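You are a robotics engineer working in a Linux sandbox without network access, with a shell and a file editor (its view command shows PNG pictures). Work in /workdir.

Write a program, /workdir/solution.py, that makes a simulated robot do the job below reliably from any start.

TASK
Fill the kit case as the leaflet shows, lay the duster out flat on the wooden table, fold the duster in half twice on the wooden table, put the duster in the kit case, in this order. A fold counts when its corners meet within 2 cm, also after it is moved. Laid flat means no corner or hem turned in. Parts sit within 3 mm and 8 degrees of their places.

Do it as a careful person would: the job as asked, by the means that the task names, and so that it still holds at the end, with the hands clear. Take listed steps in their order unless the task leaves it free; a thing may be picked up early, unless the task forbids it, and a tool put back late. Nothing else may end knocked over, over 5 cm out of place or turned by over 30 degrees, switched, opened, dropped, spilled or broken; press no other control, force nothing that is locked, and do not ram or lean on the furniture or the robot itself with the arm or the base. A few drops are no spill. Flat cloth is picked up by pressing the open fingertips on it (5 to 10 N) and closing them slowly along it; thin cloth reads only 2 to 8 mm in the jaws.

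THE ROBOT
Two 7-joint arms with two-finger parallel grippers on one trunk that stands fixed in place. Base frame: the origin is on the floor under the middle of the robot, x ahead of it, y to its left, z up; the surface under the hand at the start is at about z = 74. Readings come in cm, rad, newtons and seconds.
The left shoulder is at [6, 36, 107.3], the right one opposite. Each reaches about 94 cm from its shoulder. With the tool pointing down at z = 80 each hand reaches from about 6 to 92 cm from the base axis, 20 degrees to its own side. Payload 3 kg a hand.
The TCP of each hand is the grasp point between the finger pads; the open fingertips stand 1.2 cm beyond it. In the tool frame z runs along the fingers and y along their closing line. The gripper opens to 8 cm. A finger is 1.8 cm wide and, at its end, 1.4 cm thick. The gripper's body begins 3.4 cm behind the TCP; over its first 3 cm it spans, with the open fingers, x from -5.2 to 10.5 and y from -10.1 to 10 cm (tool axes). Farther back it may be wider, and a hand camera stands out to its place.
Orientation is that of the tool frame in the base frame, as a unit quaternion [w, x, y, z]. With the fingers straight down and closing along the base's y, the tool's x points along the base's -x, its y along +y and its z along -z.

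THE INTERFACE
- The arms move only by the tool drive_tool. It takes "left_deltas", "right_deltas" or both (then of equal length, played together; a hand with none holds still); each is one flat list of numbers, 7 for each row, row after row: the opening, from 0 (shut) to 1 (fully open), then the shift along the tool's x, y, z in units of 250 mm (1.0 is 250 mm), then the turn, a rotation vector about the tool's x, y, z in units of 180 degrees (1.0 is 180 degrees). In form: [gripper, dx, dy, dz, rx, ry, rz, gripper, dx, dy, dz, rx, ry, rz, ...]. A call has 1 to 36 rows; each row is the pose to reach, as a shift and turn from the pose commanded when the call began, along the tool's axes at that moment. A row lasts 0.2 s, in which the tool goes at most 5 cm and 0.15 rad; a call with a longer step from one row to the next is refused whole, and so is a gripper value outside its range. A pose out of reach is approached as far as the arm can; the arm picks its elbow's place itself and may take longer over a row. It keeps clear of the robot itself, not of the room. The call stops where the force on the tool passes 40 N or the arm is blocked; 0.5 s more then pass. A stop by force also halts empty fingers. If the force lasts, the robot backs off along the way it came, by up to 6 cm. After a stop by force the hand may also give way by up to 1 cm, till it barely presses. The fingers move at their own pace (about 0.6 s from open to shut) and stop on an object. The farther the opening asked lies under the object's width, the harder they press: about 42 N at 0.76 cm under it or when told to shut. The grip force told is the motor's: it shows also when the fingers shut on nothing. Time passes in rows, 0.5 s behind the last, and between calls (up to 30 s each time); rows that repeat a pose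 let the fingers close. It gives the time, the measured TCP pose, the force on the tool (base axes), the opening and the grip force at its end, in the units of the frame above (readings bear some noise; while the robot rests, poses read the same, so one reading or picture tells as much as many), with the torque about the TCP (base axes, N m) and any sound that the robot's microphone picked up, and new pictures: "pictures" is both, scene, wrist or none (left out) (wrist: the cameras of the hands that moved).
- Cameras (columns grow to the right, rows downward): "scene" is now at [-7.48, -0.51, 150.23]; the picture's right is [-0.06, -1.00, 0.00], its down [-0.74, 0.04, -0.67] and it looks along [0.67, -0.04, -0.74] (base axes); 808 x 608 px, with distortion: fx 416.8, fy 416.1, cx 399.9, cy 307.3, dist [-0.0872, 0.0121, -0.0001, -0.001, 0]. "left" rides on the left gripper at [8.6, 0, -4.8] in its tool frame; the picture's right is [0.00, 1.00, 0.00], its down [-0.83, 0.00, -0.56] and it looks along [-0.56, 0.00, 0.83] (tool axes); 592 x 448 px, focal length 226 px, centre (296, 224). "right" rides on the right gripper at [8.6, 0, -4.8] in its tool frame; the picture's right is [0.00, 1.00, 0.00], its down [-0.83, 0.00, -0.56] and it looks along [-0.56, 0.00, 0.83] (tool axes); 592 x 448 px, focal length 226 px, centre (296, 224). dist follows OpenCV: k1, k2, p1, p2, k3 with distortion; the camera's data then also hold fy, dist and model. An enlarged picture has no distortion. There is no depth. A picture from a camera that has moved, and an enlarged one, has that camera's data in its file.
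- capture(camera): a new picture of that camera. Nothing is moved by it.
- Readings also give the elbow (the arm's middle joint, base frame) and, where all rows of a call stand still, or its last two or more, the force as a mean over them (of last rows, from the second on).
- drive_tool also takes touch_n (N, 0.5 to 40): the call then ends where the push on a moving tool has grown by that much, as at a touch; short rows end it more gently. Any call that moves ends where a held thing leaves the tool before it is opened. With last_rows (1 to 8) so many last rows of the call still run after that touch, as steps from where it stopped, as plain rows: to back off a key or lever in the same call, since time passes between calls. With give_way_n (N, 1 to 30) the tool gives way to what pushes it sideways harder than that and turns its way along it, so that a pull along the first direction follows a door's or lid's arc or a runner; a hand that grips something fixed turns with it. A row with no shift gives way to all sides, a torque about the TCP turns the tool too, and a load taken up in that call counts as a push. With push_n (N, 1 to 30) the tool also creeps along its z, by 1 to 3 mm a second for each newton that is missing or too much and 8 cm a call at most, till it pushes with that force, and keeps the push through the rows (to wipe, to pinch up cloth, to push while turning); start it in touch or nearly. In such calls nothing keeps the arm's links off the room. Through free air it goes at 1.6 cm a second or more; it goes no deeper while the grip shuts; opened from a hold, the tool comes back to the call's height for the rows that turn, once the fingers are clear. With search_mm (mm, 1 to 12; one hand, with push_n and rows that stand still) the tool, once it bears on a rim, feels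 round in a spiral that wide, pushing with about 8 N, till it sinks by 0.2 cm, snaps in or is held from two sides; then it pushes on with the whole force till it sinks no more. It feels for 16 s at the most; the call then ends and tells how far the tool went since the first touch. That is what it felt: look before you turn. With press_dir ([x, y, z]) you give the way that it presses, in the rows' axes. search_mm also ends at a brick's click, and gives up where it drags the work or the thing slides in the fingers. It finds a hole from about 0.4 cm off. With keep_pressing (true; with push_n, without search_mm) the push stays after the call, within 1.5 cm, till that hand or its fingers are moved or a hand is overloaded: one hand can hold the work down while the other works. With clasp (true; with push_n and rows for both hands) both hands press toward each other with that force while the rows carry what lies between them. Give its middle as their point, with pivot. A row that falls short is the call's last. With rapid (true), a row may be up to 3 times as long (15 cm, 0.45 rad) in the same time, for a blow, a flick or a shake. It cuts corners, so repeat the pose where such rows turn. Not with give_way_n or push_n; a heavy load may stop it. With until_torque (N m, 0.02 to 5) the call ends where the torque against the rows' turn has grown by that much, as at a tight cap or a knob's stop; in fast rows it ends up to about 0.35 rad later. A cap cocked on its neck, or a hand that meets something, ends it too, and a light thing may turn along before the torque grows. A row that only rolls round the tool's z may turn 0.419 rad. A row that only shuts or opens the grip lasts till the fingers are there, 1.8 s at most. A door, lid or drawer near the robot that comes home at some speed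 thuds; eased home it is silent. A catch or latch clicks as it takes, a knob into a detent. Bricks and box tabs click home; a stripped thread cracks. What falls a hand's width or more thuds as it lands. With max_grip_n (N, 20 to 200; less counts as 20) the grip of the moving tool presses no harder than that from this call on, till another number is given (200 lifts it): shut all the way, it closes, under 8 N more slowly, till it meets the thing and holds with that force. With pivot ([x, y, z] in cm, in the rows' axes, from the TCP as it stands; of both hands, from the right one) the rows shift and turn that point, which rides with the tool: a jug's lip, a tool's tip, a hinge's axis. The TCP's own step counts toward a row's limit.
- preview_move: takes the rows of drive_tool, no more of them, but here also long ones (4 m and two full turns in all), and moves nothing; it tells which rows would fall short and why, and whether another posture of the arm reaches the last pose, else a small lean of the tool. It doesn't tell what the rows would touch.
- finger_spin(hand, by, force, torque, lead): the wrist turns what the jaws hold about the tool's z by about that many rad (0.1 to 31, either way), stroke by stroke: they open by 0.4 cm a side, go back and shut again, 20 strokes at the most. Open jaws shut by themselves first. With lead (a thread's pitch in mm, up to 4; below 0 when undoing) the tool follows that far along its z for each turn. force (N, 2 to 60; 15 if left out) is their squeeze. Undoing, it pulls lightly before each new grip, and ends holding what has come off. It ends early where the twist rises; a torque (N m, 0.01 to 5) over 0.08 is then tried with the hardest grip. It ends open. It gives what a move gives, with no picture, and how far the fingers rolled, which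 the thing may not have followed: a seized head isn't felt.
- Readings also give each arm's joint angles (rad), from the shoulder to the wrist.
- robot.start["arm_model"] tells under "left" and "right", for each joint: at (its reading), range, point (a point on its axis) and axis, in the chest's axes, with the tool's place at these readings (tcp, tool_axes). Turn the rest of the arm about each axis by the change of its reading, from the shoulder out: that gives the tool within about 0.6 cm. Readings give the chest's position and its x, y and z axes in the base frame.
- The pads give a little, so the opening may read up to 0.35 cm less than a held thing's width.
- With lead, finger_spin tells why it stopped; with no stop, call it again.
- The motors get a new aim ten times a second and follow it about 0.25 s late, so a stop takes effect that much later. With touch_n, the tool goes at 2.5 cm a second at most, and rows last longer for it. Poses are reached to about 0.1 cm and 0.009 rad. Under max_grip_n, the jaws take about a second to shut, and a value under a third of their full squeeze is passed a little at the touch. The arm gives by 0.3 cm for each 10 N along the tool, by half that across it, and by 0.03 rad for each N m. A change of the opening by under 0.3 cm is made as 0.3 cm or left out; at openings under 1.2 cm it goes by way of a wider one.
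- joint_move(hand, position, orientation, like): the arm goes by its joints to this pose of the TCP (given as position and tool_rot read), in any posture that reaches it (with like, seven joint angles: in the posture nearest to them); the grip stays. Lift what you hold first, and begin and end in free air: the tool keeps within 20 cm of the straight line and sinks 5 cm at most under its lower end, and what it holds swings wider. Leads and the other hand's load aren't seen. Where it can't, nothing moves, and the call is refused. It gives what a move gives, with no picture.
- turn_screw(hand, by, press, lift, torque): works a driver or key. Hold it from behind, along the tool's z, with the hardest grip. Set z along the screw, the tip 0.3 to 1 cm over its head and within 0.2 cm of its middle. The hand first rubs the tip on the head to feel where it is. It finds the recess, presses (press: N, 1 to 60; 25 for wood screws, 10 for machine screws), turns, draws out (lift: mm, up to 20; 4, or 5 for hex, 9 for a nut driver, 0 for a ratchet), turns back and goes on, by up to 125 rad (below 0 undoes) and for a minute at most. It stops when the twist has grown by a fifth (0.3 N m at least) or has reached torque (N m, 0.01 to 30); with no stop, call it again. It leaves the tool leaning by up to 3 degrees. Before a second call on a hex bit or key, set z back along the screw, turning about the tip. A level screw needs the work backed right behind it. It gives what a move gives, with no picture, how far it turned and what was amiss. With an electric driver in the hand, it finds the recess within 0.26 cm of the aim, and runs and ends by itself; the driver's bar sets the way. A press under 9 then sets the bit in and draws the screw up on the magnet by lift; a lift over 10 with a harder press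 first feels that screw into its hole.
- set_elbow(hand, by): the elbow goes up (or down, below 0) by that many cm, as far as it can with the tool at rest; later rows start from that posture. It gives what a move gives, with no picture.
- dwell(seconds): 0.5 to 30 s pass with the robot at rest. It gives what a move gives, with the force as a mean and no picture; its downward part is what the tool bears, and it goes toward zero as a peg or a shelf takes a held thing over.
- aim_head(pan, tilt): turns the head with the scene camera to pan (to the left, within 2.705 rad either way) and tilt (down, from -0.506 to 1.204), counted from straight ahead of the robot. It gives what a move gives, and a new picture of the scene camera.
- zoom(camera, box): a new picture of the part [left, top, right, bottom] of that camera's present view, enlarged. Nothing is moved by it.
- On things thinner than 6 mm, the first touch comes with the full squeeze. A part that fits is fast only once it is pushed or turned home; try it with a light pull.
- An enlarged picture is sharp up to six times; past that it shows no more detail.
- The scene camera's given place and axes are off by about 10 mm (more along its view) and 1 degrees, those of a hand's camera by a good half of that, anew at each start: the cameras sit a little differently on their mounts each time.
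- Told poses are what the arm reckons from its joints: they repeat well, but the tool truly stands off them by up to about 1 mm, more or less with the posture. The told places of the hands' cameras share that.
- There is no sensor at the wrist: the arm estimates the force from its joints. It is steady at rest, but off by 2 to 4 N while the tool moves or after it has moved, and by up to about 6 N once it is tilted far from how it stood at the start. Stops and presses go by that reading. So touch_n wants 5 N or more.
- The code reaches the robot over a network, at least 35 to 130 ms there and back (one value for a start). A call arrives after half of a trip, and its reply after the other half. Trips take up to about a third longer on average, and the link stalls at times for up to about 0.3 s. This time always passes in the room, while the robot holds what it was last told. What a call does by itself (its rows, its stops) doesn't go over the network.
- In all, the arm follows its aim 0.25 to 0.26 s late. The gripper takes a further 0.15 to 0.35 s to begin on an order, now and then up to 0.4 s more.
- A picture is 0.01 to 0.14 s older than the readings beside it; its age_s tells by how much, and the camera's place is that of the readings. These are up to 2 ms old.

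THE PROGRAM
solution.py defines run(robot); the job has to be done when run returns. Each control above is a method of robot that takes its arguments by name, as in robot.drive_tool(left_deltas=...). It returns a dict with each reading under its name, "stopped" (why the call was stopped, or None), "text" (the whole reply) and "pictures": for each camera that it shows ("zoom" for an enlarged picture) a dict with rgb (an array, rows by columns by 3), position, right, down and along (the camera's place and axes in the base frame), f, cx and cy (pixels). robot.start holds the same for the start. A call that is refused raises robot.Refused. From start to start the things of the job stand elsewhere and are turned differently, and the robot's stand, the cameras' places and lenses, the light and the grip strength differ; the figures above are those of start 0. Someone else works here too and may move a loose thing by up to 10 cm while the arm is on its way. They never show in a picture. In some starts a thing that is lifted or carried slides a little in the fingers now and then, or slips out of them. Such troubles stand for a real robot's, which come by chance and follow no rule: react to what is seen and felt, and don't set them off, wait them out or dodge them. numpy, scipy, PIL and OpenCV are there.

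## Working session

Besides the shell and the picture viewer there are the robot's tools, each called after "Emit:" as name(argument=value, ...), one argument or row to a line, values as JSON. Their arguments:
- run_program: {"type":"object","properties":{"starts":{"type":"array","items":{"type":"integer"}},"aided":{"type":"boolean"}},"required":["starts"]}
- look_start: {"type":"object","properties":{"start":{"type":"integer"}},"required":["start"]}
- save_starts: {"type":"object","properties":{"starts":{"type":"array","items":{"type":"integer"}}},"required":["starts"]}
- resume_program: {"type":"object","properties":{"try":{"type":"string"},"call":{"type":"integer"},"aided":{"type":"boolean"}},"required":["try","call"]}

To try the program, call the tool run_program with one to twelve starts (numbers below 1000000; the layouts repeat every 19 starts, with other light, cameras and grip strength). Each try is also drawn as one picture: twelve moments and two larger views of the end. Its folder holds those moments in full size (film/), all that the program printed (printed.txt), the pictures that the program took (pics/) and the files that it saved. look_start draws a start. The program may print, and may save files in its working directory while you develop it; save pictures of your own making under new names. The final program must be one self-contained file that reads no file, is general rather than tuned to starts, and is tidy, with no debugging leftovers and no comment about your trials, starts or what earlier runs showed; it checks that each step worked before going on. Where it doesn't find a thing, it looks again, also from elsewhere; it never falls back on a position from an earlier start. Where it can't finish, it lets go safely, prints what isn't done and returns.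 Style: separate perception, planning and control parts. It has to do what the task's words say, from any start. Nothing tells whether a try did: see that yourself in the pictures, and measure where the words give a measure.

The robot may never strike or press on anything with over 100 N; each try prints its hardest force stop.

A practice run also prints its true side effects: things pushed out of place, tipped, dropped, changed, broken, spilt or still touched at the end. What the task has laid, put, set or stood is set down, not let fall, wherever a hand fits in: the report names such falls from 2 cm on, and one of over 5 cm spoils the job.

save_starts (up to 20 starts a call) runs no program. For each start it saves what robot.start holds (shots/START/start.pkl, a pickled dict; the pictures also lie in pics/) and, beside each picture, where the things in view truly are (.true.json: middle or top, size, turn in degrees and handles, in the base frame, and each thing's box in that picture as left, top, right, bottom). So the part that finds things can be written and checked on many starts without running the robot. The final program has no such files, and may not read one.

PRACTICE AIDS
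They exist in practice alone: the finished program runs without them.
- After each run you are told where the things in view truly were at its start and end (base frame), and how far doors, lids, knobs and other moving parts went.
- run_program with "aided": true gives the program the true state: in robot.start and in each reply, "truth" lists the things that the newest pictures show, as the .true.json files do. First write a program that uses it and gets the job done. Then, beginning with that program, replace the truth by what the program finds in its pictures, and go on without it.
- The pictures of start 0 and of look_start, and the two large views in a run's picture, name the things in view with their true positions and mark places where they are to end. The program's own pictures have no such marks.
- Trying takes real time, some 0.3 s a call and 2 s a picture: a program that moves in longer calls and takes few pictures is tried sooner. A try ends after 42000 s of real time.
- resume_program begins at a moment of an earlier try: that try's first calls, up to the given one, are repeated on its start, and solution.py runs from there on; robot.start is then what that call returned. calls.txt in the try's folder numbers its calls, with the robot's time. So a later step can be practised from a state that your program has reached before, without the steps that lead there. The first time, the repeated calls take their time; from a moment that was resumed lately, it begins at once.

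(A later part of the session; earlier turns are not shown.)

```bash
cd /workdir && cat src/e_sheet.py src/p_duster.py dev/work.py dev/d1.py
```

```text
DUSTER_SIDE = 33.3
OUTLINE_STEP = 0.25


class Tip:
    """A convex corner of the duster's outline; `crisp` if two hems lie flat and meet in it."""

    def __init__(self, index, place, angle, inward, runs=(0.0, 0.0), crisp=False):
        self.index, self.place, self.angle, self.inward = index, place, angle, inward
        self.runs, self.crisp = runs, crisp


class Sheet:
    """The duster's outline as it is seen from above."""

    def __init__(self, plan, threshold=0.2):
        self.low, self.cell = plan.low, plan.cell
        blue = cv2.GaussianBlur(blueness(plan.rgb), (0, 0), 1) * plan.seen
        mask = ndimage.binary_opening(blue > threshold, iterations=2)
        mask = ndimage.binary_fill_holes(largest_patch(mask, blue > 0.33))
        self.area = mask.sum() * self.cell ** 2
        self.found = self.area > 60
        if not self.found:
            return
        self.cut = not ndimage.binary_erosion(plan.seen, iterations=3)[mask].all()
        self.middle = plan.places[mask].mean(0)
        self.inside = self.cell * np.where(mask, ndimage.distance_transform_edt(mask) - 0.5,
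                                           0.5 - ndimage.distance_transform_edt(~mask))
        self.outline = self.trace(mask)
        self.tips = self.find_tips()

    def trace(self, mask):
        """Evenly spaced points round the mask, counter-clockwise."""
        contours = cv2.findContours(np.uint8(mask), cv2.RETR_EXTERNAL, cv2.CHAIN_APPROX_NONE)[0]
        ring = self.low + self.cell * max(contours, key=len)[:, 0, ::-1]
        if cv2.contourArea(np.float32(ring), True) < 0:
            ring = ring[::-1]
        ring = ndimage.uniform_filter1d(ring, 3, axis=0, mode="wrap")
        way = np.r_[0, np.cumsum(np.linalg.norm(np.diff(ring, axis=0), axis=1))]
        steps = np.arange(0, way[-1], OUTLINE_STEP)
        return np.stack([np.interp(steps, way, ring[:, k]) for k in (0, 1)], 1)

    def depth(self, points):
        """How far points lie inside the outline."""
        cells = (np.asarray(points, float)[..., :2] - self.low) / self.cell
        return ndimage.map_coordinates(self.inside, np.moveaxis(np.atleast_2d(cells), -1, 0),
                                       order=1, cval=-9.0)

    def stretch(self, first, count):
        return self.outline[(first + np.sign(count) * np.arange(abs(count) + 1)) % len(self.outline)]

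    @staticmethod
    def bulge(line):
        """How far a stretch of the outline strays from its chord."""
        return float(np.abs((line - line[0]) @ perp(unit(line[-1] - line[0]))).max())

    def straight_run(self, index, way):
        count = 8
        while count < 150 and self.bulge(self.stretch(index, way * (count + 4))) < 0.8:
            count += 4
        return count * OUTLINE_STEP

    def find_tips(self, span=12):
        ahead, behind = (np.roll(self.outline, k, 0) - self.outline for k in (-span, span))
        angles = np.degrees(np.arctan2(behind[:, 1], behind[:, 0])
                            - np.arctan2(ahead[:, 1], ahead[:, 0])) % 360
        sharpest = ndimage.minimum_filter1d(angles, 2 * span + 1, mode="wrap")
        return [Tip(i, self.outline[i], angles[i], heading(bearing(ahead[i]) + angles[i] / 2),
                    (self.straight_run(i, -1), self.straight_run(i, 1)), self.is_crisp(i))
                for i in np.flatnonzero((angles == sharpest) & (angles < 140))]

    def is_crisp(self, index):
        sides = [self.stretch(index + 4 * way, 28 * way) for way in (-1, 1)]
        ways = [unit(side[-6:].mean(0) - side[:6].mean(0)) for side in sides]
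        across = [side @ perp(way) for side, way in zip(sides, ways)]
        if max(np.abs(values - values.mean()).max() for values in across) > 0.19 or abs(
                ways[0] @ ways[1]) > 0.3:
            return False
        apex = np.linalg.solve([perp(way) for way in ways], [values.mean() for values in across])
        return dist(apex, self.outline[index]) < 0.55

    def tip_near(self, point):
        return min(self.tips, key=lambda tip: dist(tip.place, point[:2]))

    def tip_at(self, index):
        """Any point of the outline, treated as a tip."""
        index %= len(self.outline)
        along = unit(self.stretch(index, 8)[-1] - self.stretch(index, -8)[-1])
        return Tip(index, self.outline[index], 180.0, perp(along))

    def quadrilateral(self):
        """The corners of the four straight lines that most of the outline follows.

        They run counter-clockwise from the far right one.
        """
        box = cv2.boxPoints(cv2.minAreaRect(np.float32(self.outline)))
        angles = wrap(bearing(box[1] - box[0]), 90) + np.array([0.0, 90, 180, 270])
        offsets = (self.outline @ heading(angles)).max(0)
        for _ in range(3):
            side = (self.outline @ heading(angles) - offsets).argmax(1)
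            fit = optimize.least_squares(
                lambda q: np.r_[(self.outline * heading(q[4:][side]).T).sum(1) - q[side],
                                (q[4:] - angles) / 20],
                [*offsets, *angles], loss="soft_l1", f_scale=0.2).x
            offsets, angles = fit[:4], fit[4:]
        return np.array([np.linalg.solve(heading(angles[[k - 1, k]]).T, offsets[[k - 1, k]])
                         for k in range(4)])

    def sides(self):
        corners = self.quadrilateral()
        return np.linalg.norm(corners - np.roll(corners, 1, 0), axis=1)

    def shortfall(self):
        """How far the outline falls short of the duster's full spread, at its worst."""
        corners = self.quadrilateral()
        rim = np.linspace(corners, np.roll(corners, 1, 0), 20).reshape(-1, 2)
        return float(max(-self.depth(rim).min(), (DUSTER_SIDE - self.sides().min()) * 0.6))

    def reach(self, start, way):
        """How far the outline lies from a point inside it, in the direction `way`."""
        lengths = np.arange(0, 50, 0.05)
        return float(lengths[np.argmax(self.depth(start + np.outer(lengths, way)) < 0)])

    def middle_line(self):
        """For the duster folded once, its hems toward the robot: the middles of its crease and hems.

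        None if the outline isn't that of a half.
        """
        corners, sides = self.quadrilateral(), self.sides()
        if sides[1::2].min() < DUSTER_SIDE - 1.5 or np.abs(sides[::2] - DUSTER_SIDE / 2).max() > 1.6:
            return None
        crease, hem = corners[:2].mean(0), corners[2:].mean(0)
        out = unit(hem - crease)
        beyond = min(self.reach(hem - out * 4 + perp(out) * aside, out) for aside in (-4.6, 4.6)) - 4
        return crease, hem + out * beyond

    def is_quarter(self):
        """Whether the outline is that of the duster neatly folded twice."""
        return bool(np.all(np.abs(self.sides() - DUSTER_SIDE / 2) < 1.6))


class DusterWork:
    """Lays the duster flat, folds it twice and puts it in the case."""
    HOLDING = 0.08                   # the least opening that shows cloth between the pads

    def __init__(self, place):
        self.place, self.arms, self.eyes, self.table = place, place.arms, place.eyes, place.table
        self.planner = DusterPlanner(place.table, place.case)
        self.arms.obstacles = self.planner.obstacles
        self.seen_at = self.table.left - 26
        self.trailing = 0.0          # 1 if the far hem trailed when the duster was last laid, -1 if the near

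    # ---- looking

    def sheet_in(self, picture, z=TABLE_Z + 0.2, threshold=0.2):
        table = self.table
        return Sheet(Plan(picture, (table.front - 5, table.right), (table.back, table.left), z, 0.125), threshold)

    def look(self):
        """The duster's outline, seen by the left hand from right above it."""
        table, elsewhere = self.table, [self.planner.lane - 15, self.planner.lane + 30]
        for _ in range(6):
            view = pulled_into_reach("left", Pose((table.front + 15, self.seen_at, 116), 0, 20))
            aside = Pose((table.front + 4, np.clip(view.position[1] - 42, table.right + 20, -25), 110))
            if not self.place.go({"left": view, "right": aside}, opening=FULL_OPENING):
                continue
            picture = self.eyes.look("left")
            sheet = self.sheet_in(picture)
            if not sheet.found:
                self.seen_at = elsewhere.pop() if elsewhere else self.seen_at
            elif abs(sheet.middle[1] - self.seen_at) > 12:
                self.seen_at = sheet.middle[1]
            else:
                outline = np.c_[sheet.outline, np.full(len(sheet.outline), TABLE_Z)]
                closer = self.sheet_in(self.eyes.enlarge("left", picture, outline, 2.0))
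                return closer if closer.found else sheet
        raise Unfinished("the duster can't be found")

    # ---- taking and letting go

    def holds(self, hand):
        return self.arms.opening[hand] == 0 and self.arms.width(hand) > self.HOLDING

    def press_shut(self, pinches, more):
        """Presses the open fingertips on the cloth and closes them along it."""
        arms, now = self.arms, self.arms.poses(pinches)
        shares = (1, 1, 1, 1, 0.85, 0.7, 0.55, 0.4, 0.2, 0, 0)
        rows = [{hand: pose.shifted(pose.axes[:, 1] * 0.03 * (k % 2)) for hand, pose in now.items()}
                for k in range(len(shares))]
        openings = [{hand: pinch.opening * share for hand, pinch in pinches.items()} for share in shares]
        down = np.mean([-UP @ pose.axes for pose in now.values()], axis=0)
        push = max(pinch.push for pinch in pinches.values()) + more
        if not arms.send(rows, openings, push_n=push, press_dir=down.tolist(), max_grip_n=30):
            arms.jaws(pinches, 0.0)

    def sweep_shut(self, hand):
        """Lowers the open fingertips till they touch, and closes them without pressing."""
        self.arms.shift([hand], UP * -1.0, pace=0.12, touch_n=5)
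        self.arms.jaws([hand], 0.0, 4, max_grip_n=200)

    def pinch(self, pinches, more=0.0, in_turn=False):
        """Pinches the cloth, with both hands at once or one after the other; False if they can't get there."""
        start = {hand: pose.shifted(UP * 0.55) for hand, pose in poses_of(pinches).items()}
        if in_turn:
            start["right"] = start["right"].shifted(UP)
        if not self.place.approach(start, {hand: pinch.opening for hand, pinch in pinches.items()}):
            self.planner.refused += poses_of(pinches).items()
            return False
        pressed = {hand: pinch for hand, pinch in pinches.items() if pinch.push}
        if in_turn:
            self.press_shut({"left": pressed.pop("left")}, more)
            self.arms.shift(["right"], -UP)
        if pressed:
            self.press_shut(pressed, more)
        for hand in pinches:
            if not pinches[hand].push:
                self.sweep_shut(hand)
        self.arms.shift(pinches, UP * 0.6)
        return True

    def take(self, pinches, in_turn=False):
        """Pinches up the cloth, once more with a hand that comes up empty; True if all hands hold it."""
        if len(pinches) == 1:
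            self.place.make_room_for(*pinches)
        if self.pinch(pinches, 0.0, in_turn):
            empty = {hand: pinch for hand, pinch in pinches.items() if not self.holds(hand)}
            if not empty or (self.pinch(empty, 3.0) and all(self.holds(hand) for hand in pinches)):
                self.planner.refused = []
                return True
        self.release(pinches)
        return False

    def release(self, hands, opening=7.0):
        self.arms.jaws(hands, opening, 3)
        self.arms.rise(hands, 82, pace=2.5)

    def carry(self, steps, pace):
        """Takes the duster through steps; if that fails, lowers it on the table and lets go."""
        arms = self.arms
        if arms.move(*steps, pace=pace) and all(self.holds(hand) for hand in steps[-1]):
            return True
        holding = [hand for hand in HANDS if self.holds(hand)]
        spot = np.array([self.table.front + 12, self.planner.lane + 5])
        if len(holding) == 2:
            pair = Pair(arms.poses())
            arms.move(*pair.swing(spot, 92, 92), pair.step(spot, PINCH_Z + 1.5), pace=2.5)
        elif holding:
            self.place.make_room_for(*holding)
            arms.rise(holding, 100)
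            arms.move(*({hand: leaned_into_reach(hand, Pose(at(spot, z), WRIST_MIDDLE[hand])) for hand in holding}
                        for z in (105, PINCH_Z + 3)), pace=2.5)
        self.release(holding or HANDS)
        self.seen_at = spot[1]
        return False

    # ---- laying flat

    def drag_out(self, sheet, tips):
        """Hangs the duster from the first tip in reach and draws it along the table.

        Returns where that tip ends, if the duster was drawn out in full.
        """
        for hand, tip in itertools.product(HANDS, tips):
            pinches = cheapest(self.planner.pinches(hand, sheet, tip))
            if pinches:
                break
        else:
            raise Unfinished("the duster lies out of reach")
        steps = self.planner.drag(hand)
        if not (self.take({hand: pinches[0]})
                and self.carry([{hand: leaned_into_reach(hand, self.arms.pose(hand).raised_to(92))}, steps[0]], 3.5)
                and self.carry(steps[1:], 2.5)):
            return None
        head = self.arms.pose(hand).position[:2]
        self.release([hand], 4.0)
        self.seen_at, self.trailing = head[1] - 18, 0.0
        return head if hand == "left" else None

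    def spread(self, plan):
        arms = self.arms
        if self.take(plan.pinches) and self.carry(plan.lift(), 3.5):
            arms.move(plan.stretched(), pace=0.5, touch_n=6)
            if self.carry(plan.lay(Pair(arms.poses()).span - 0.6), 2.0):
                self.release(HANDS)
                self.seen_at, self.trailing = plan.lane, -plan.way

    def hem_plans(self, sheet, most):
        """Plans to lay the duster by a hem; the one that trailed when it was last laid lies best."""
        rated = [(cost + (0.5 - self.trailing) * ((a.place + b.place) / 2 - sheet.middle)[0] / 8, (a, b))
                 for cost, a, b in hems(sheet) if cost < most]
        return filter(None, (self.planner.spread(sheet, a, b, True) for a, b in cheapest(rated)[:4]))

    def lay_flat(self):
        """Draws the duster out and lays it by its hems till it is flat; returns the plan for its first fold."""
        head, best, idle, near = None, 0.0, 0, 0
        for _ in range(30):
            sheet = self.look()
            near += sheet.area > 1030
            if sheet.area > 1045 and sheet.shortfall() < min(0.75 + 0.15 * near, 1.4):
                plan = self.planner.first_fold(sheet.quadrilateral())
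                if plan:
                    return plan
            best, idle = (sheet.area, 0) if sheet.area > min(best + 50, 950) else (best, idle + 1)
            tips, plans = likely_corners(sheet), self.hem_plans(sheet, 9 if head is None else -4)
            if head is not None and tips:
                tip = sheet.tip_near(head)
                tips.sort(key=lambda other: -dist(other.place, tip.place))
                plans = itertools.chain(plans, [self.planner.spread(sheet, tip, kite_flank(sheet, tip), False)])
            elif idle > 1:
                plans = itertools.islice(plans, 1, max(4 - idle, 1))
            plan, head = next(plans, None), None
            if plan:
                self.spread(plan)
            else:
                head = self.drag_out(sheet, tips[:4] + [sheet.tip_at(sheet.outline[:, 0].argmin())])
                best, idle = 0.0, 0
        raise Unfinished("the duster won't lie flat")

    # ---- folding

    def fold(self, plan, in_turn=False):
        """Lays the duster down doubled and pushes its crease over; returns its outline then."""
        if not (plan and self.take(plan.pinches, in_turn) and self.carry(plan.lift(), 2.2)
                and self.carry(plan.lay(), 1.6)):
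            return None
        shares, now = np.linspace(0, 1, 7)[1:], self.arms.poses()
        self.arms.send([{hand: pose.shifted(share * np.array([4.5, 0, 0.1])) for hand, pose in now.items()}
                        for share in shares], [dict.fromkeys(HANDS, share * plan.parting) for share in shares])
        self.arms.shift(HANDS, np.array([1.0, 0, 5]), pace=1.5)
        self.seen_at, self.trailing = plan.centre[1], 0.0
        return self.look()

    def fold_twice(self, plan):
        """The outline of the duster after both folds, or None if one goes wrong."""
        strip = self.fold(plan)
        line = strip and strip.middle_line()
        square = line and self.fold(self.planner.second_fold(*line), in_turn=True)
        return square if square and square.is_quarter() else None

    # ---- putting it away

    def stow(self, square):
        """Lays the folded duster in the tray, and presses down the corners that it was held by."""
        arms, pinch = self.arms, self.planner.stack_pinch(square)
        if not (pinch and self.take({"right": pinch})):
            return False
        lift, lay = self.planner.stow(pinch)
        if not (self.carry(lift, 2.0) and self.carry(lay, 1.2)):
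            return False
        arms.jaws(["right"], 4.5, 3)
        above = Pose(at(arms.pose("right").position, TRAY_Z + 6.5), arms.pose("right").yaw)
        arms.move({"right": above}, pace=2.0)
        arms.jaws(["right"], 0.0)
        arms.move({"right": above.raised_to(TRAY_Z + FINGERTIP + 1.0)}, pace=1.0)
        return arms.move({"right": above}, pace=1.5)

    def run(self):
        for _ in range(4):
            square = self.fold_twice(self.lay_flat())
            if square and self.stow(square):
                return
        raise Unfinished("the duster won't stay folded")
def mismatch():
    c = np.array(TRUTH['duster']['own_corners'])
    return np.array([[dist(a, b) for b in c] for a in c])[np.triu_indices(4, 1)].round(1)
def variant_rng(robot):
    return np.random.default_rng(int(robot.start['pictures']['scene']['rgb'][::37, ::41].astype(int).sum()))
class Logged(DusterWork):
    tag = 'x'
    def sheet_in(s, picture, z=TABLE_Z + 0.2, threshold=0.2):
        s.pictures = getattr(s, 'pictures', [])[-1:] + [picture]
        return super().sheet_in(picture, z, threshold)
    def look(s):
        sheet = super().look(); t = s.table
        show_sheet(s, sheet, Plan(s.pictures[0], (t.front - 5, t.right), (t.back, t.left), 74.2, .125), s.tag)
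        keep(f'look{COUNT[0]:02d}', dict(picture=raw(s.pictures[1]), truth=TRUTH.get('duster'), table=vars(s.table), tag=s.tag, case=(*s.place.case.middle, s.place.case.yaw), mount=s.eyes.mount))
        if s.tag.startswith('fold'): log('FOLDED', s.tag, sheet.sides().round(1), round(sheet.area), TRUTH.get('duster') and mismatch())
        else: log('  hems', [(round(float(c), 1), a.place.round(1).tolist(), b.place.round(1).tolist()) for c, a, b in sorted(hems(sheet), key=lambda h: h[0])[:3]])
        return sheet
    def pinch(s, pinches, more=0.0, in_turn=False):
        mark(s, *[p.pose for p in pinches.values()]); ok = super().pinch(pinches, more, in_turn)
        log('PINCH' if ok else 'NOPINCH', s.tag, more, {h: s.arms.width(h) for h in pinches}, [(p.opening, p.push, p.pose.angles.round().astype(int).tolist()) for p in pinches.values()])
        return ok
    def drag_out(s, *a):
        s.tag = 'drag'; return super().drag_out(*a)
    def spread(s, plan):
        s.tag = 'toward' if plan.way < 0 else 'away'; return super().spread(plan)
    def fold(s, plan, in_turn=False):
        s.tag = 'fold2' if in_turn else 'fold1'; log('PLAN', s.tag, plan and plan.centre); return super().fold(plan, in_turn)
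    def stow(s, square):
        s.tag = 'stow'; return super().stow(square)
    def carry(s, steps, pace):
        ok = super().carry(steps, pace)
        if not ok: log('CARRYFAIL')
        return ok
def tray_look(work, tag):
    case = work.place.case; c = case.place(TRAY_MIDDLE)
    work.place.go({'right': leaned_into_reach('right', Pose((c[0] - 2, c[1], 102), 0, 25))}, opening=8)
    pic = work.eyes.look('right'); pic = work.eyes.enlarge('right', pic, case.place(TRAY_MIDDLE + TRAY_HALF * np.array([[1, 1], [1, -1], [-1, 1], [-1, -1]]), 75), 2)
    keep('tray', dict(picture=raw(pic), truth=TRUTH.get('duster'), case=(*case.middle, case.yaw)))
    plan = Plan(pic, c[:2] - 13, c[:2] + 13, 75, .0625); cv2.imwrite('top_99_tray.jpg', np.uint8(np.clip(plan.rgb[::-1, ::-1, ::-1], 0, 255)))
    if TRUTH.get('duster'): log('FOLDED tray', mismatch(), (np.array(TRUTH['duster']['own_corners']) - at(c, 74)).round(1).tolist(), TRUTH['duster']['top_z'])
class Trial(Logged):
    def run(s):
        for _ in range(2):
            square = s.fold_twice(s.lay_flat())
            if square and s.stow(square): return tray_look(s, 'tray')
    def lay_flat(s):
        s.flattening = True; plan = super().lay_flat(); s.flattening = False; return plan
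    def look(s):
        if s.flattening and s.arms.readings['time'] > 560: raise Unfinished('time')
        return super().look()
def run(robot):
    robot = Spy(robot)
    try:
        place = Workplace(robot); place.survey(); log('SURVEY', robot.time); Trial(place).run(); print('done')
    except Unfinished as e: print('unfinished', e)
    except Exception: log(traceback.format_exc()); print('crashed')
```

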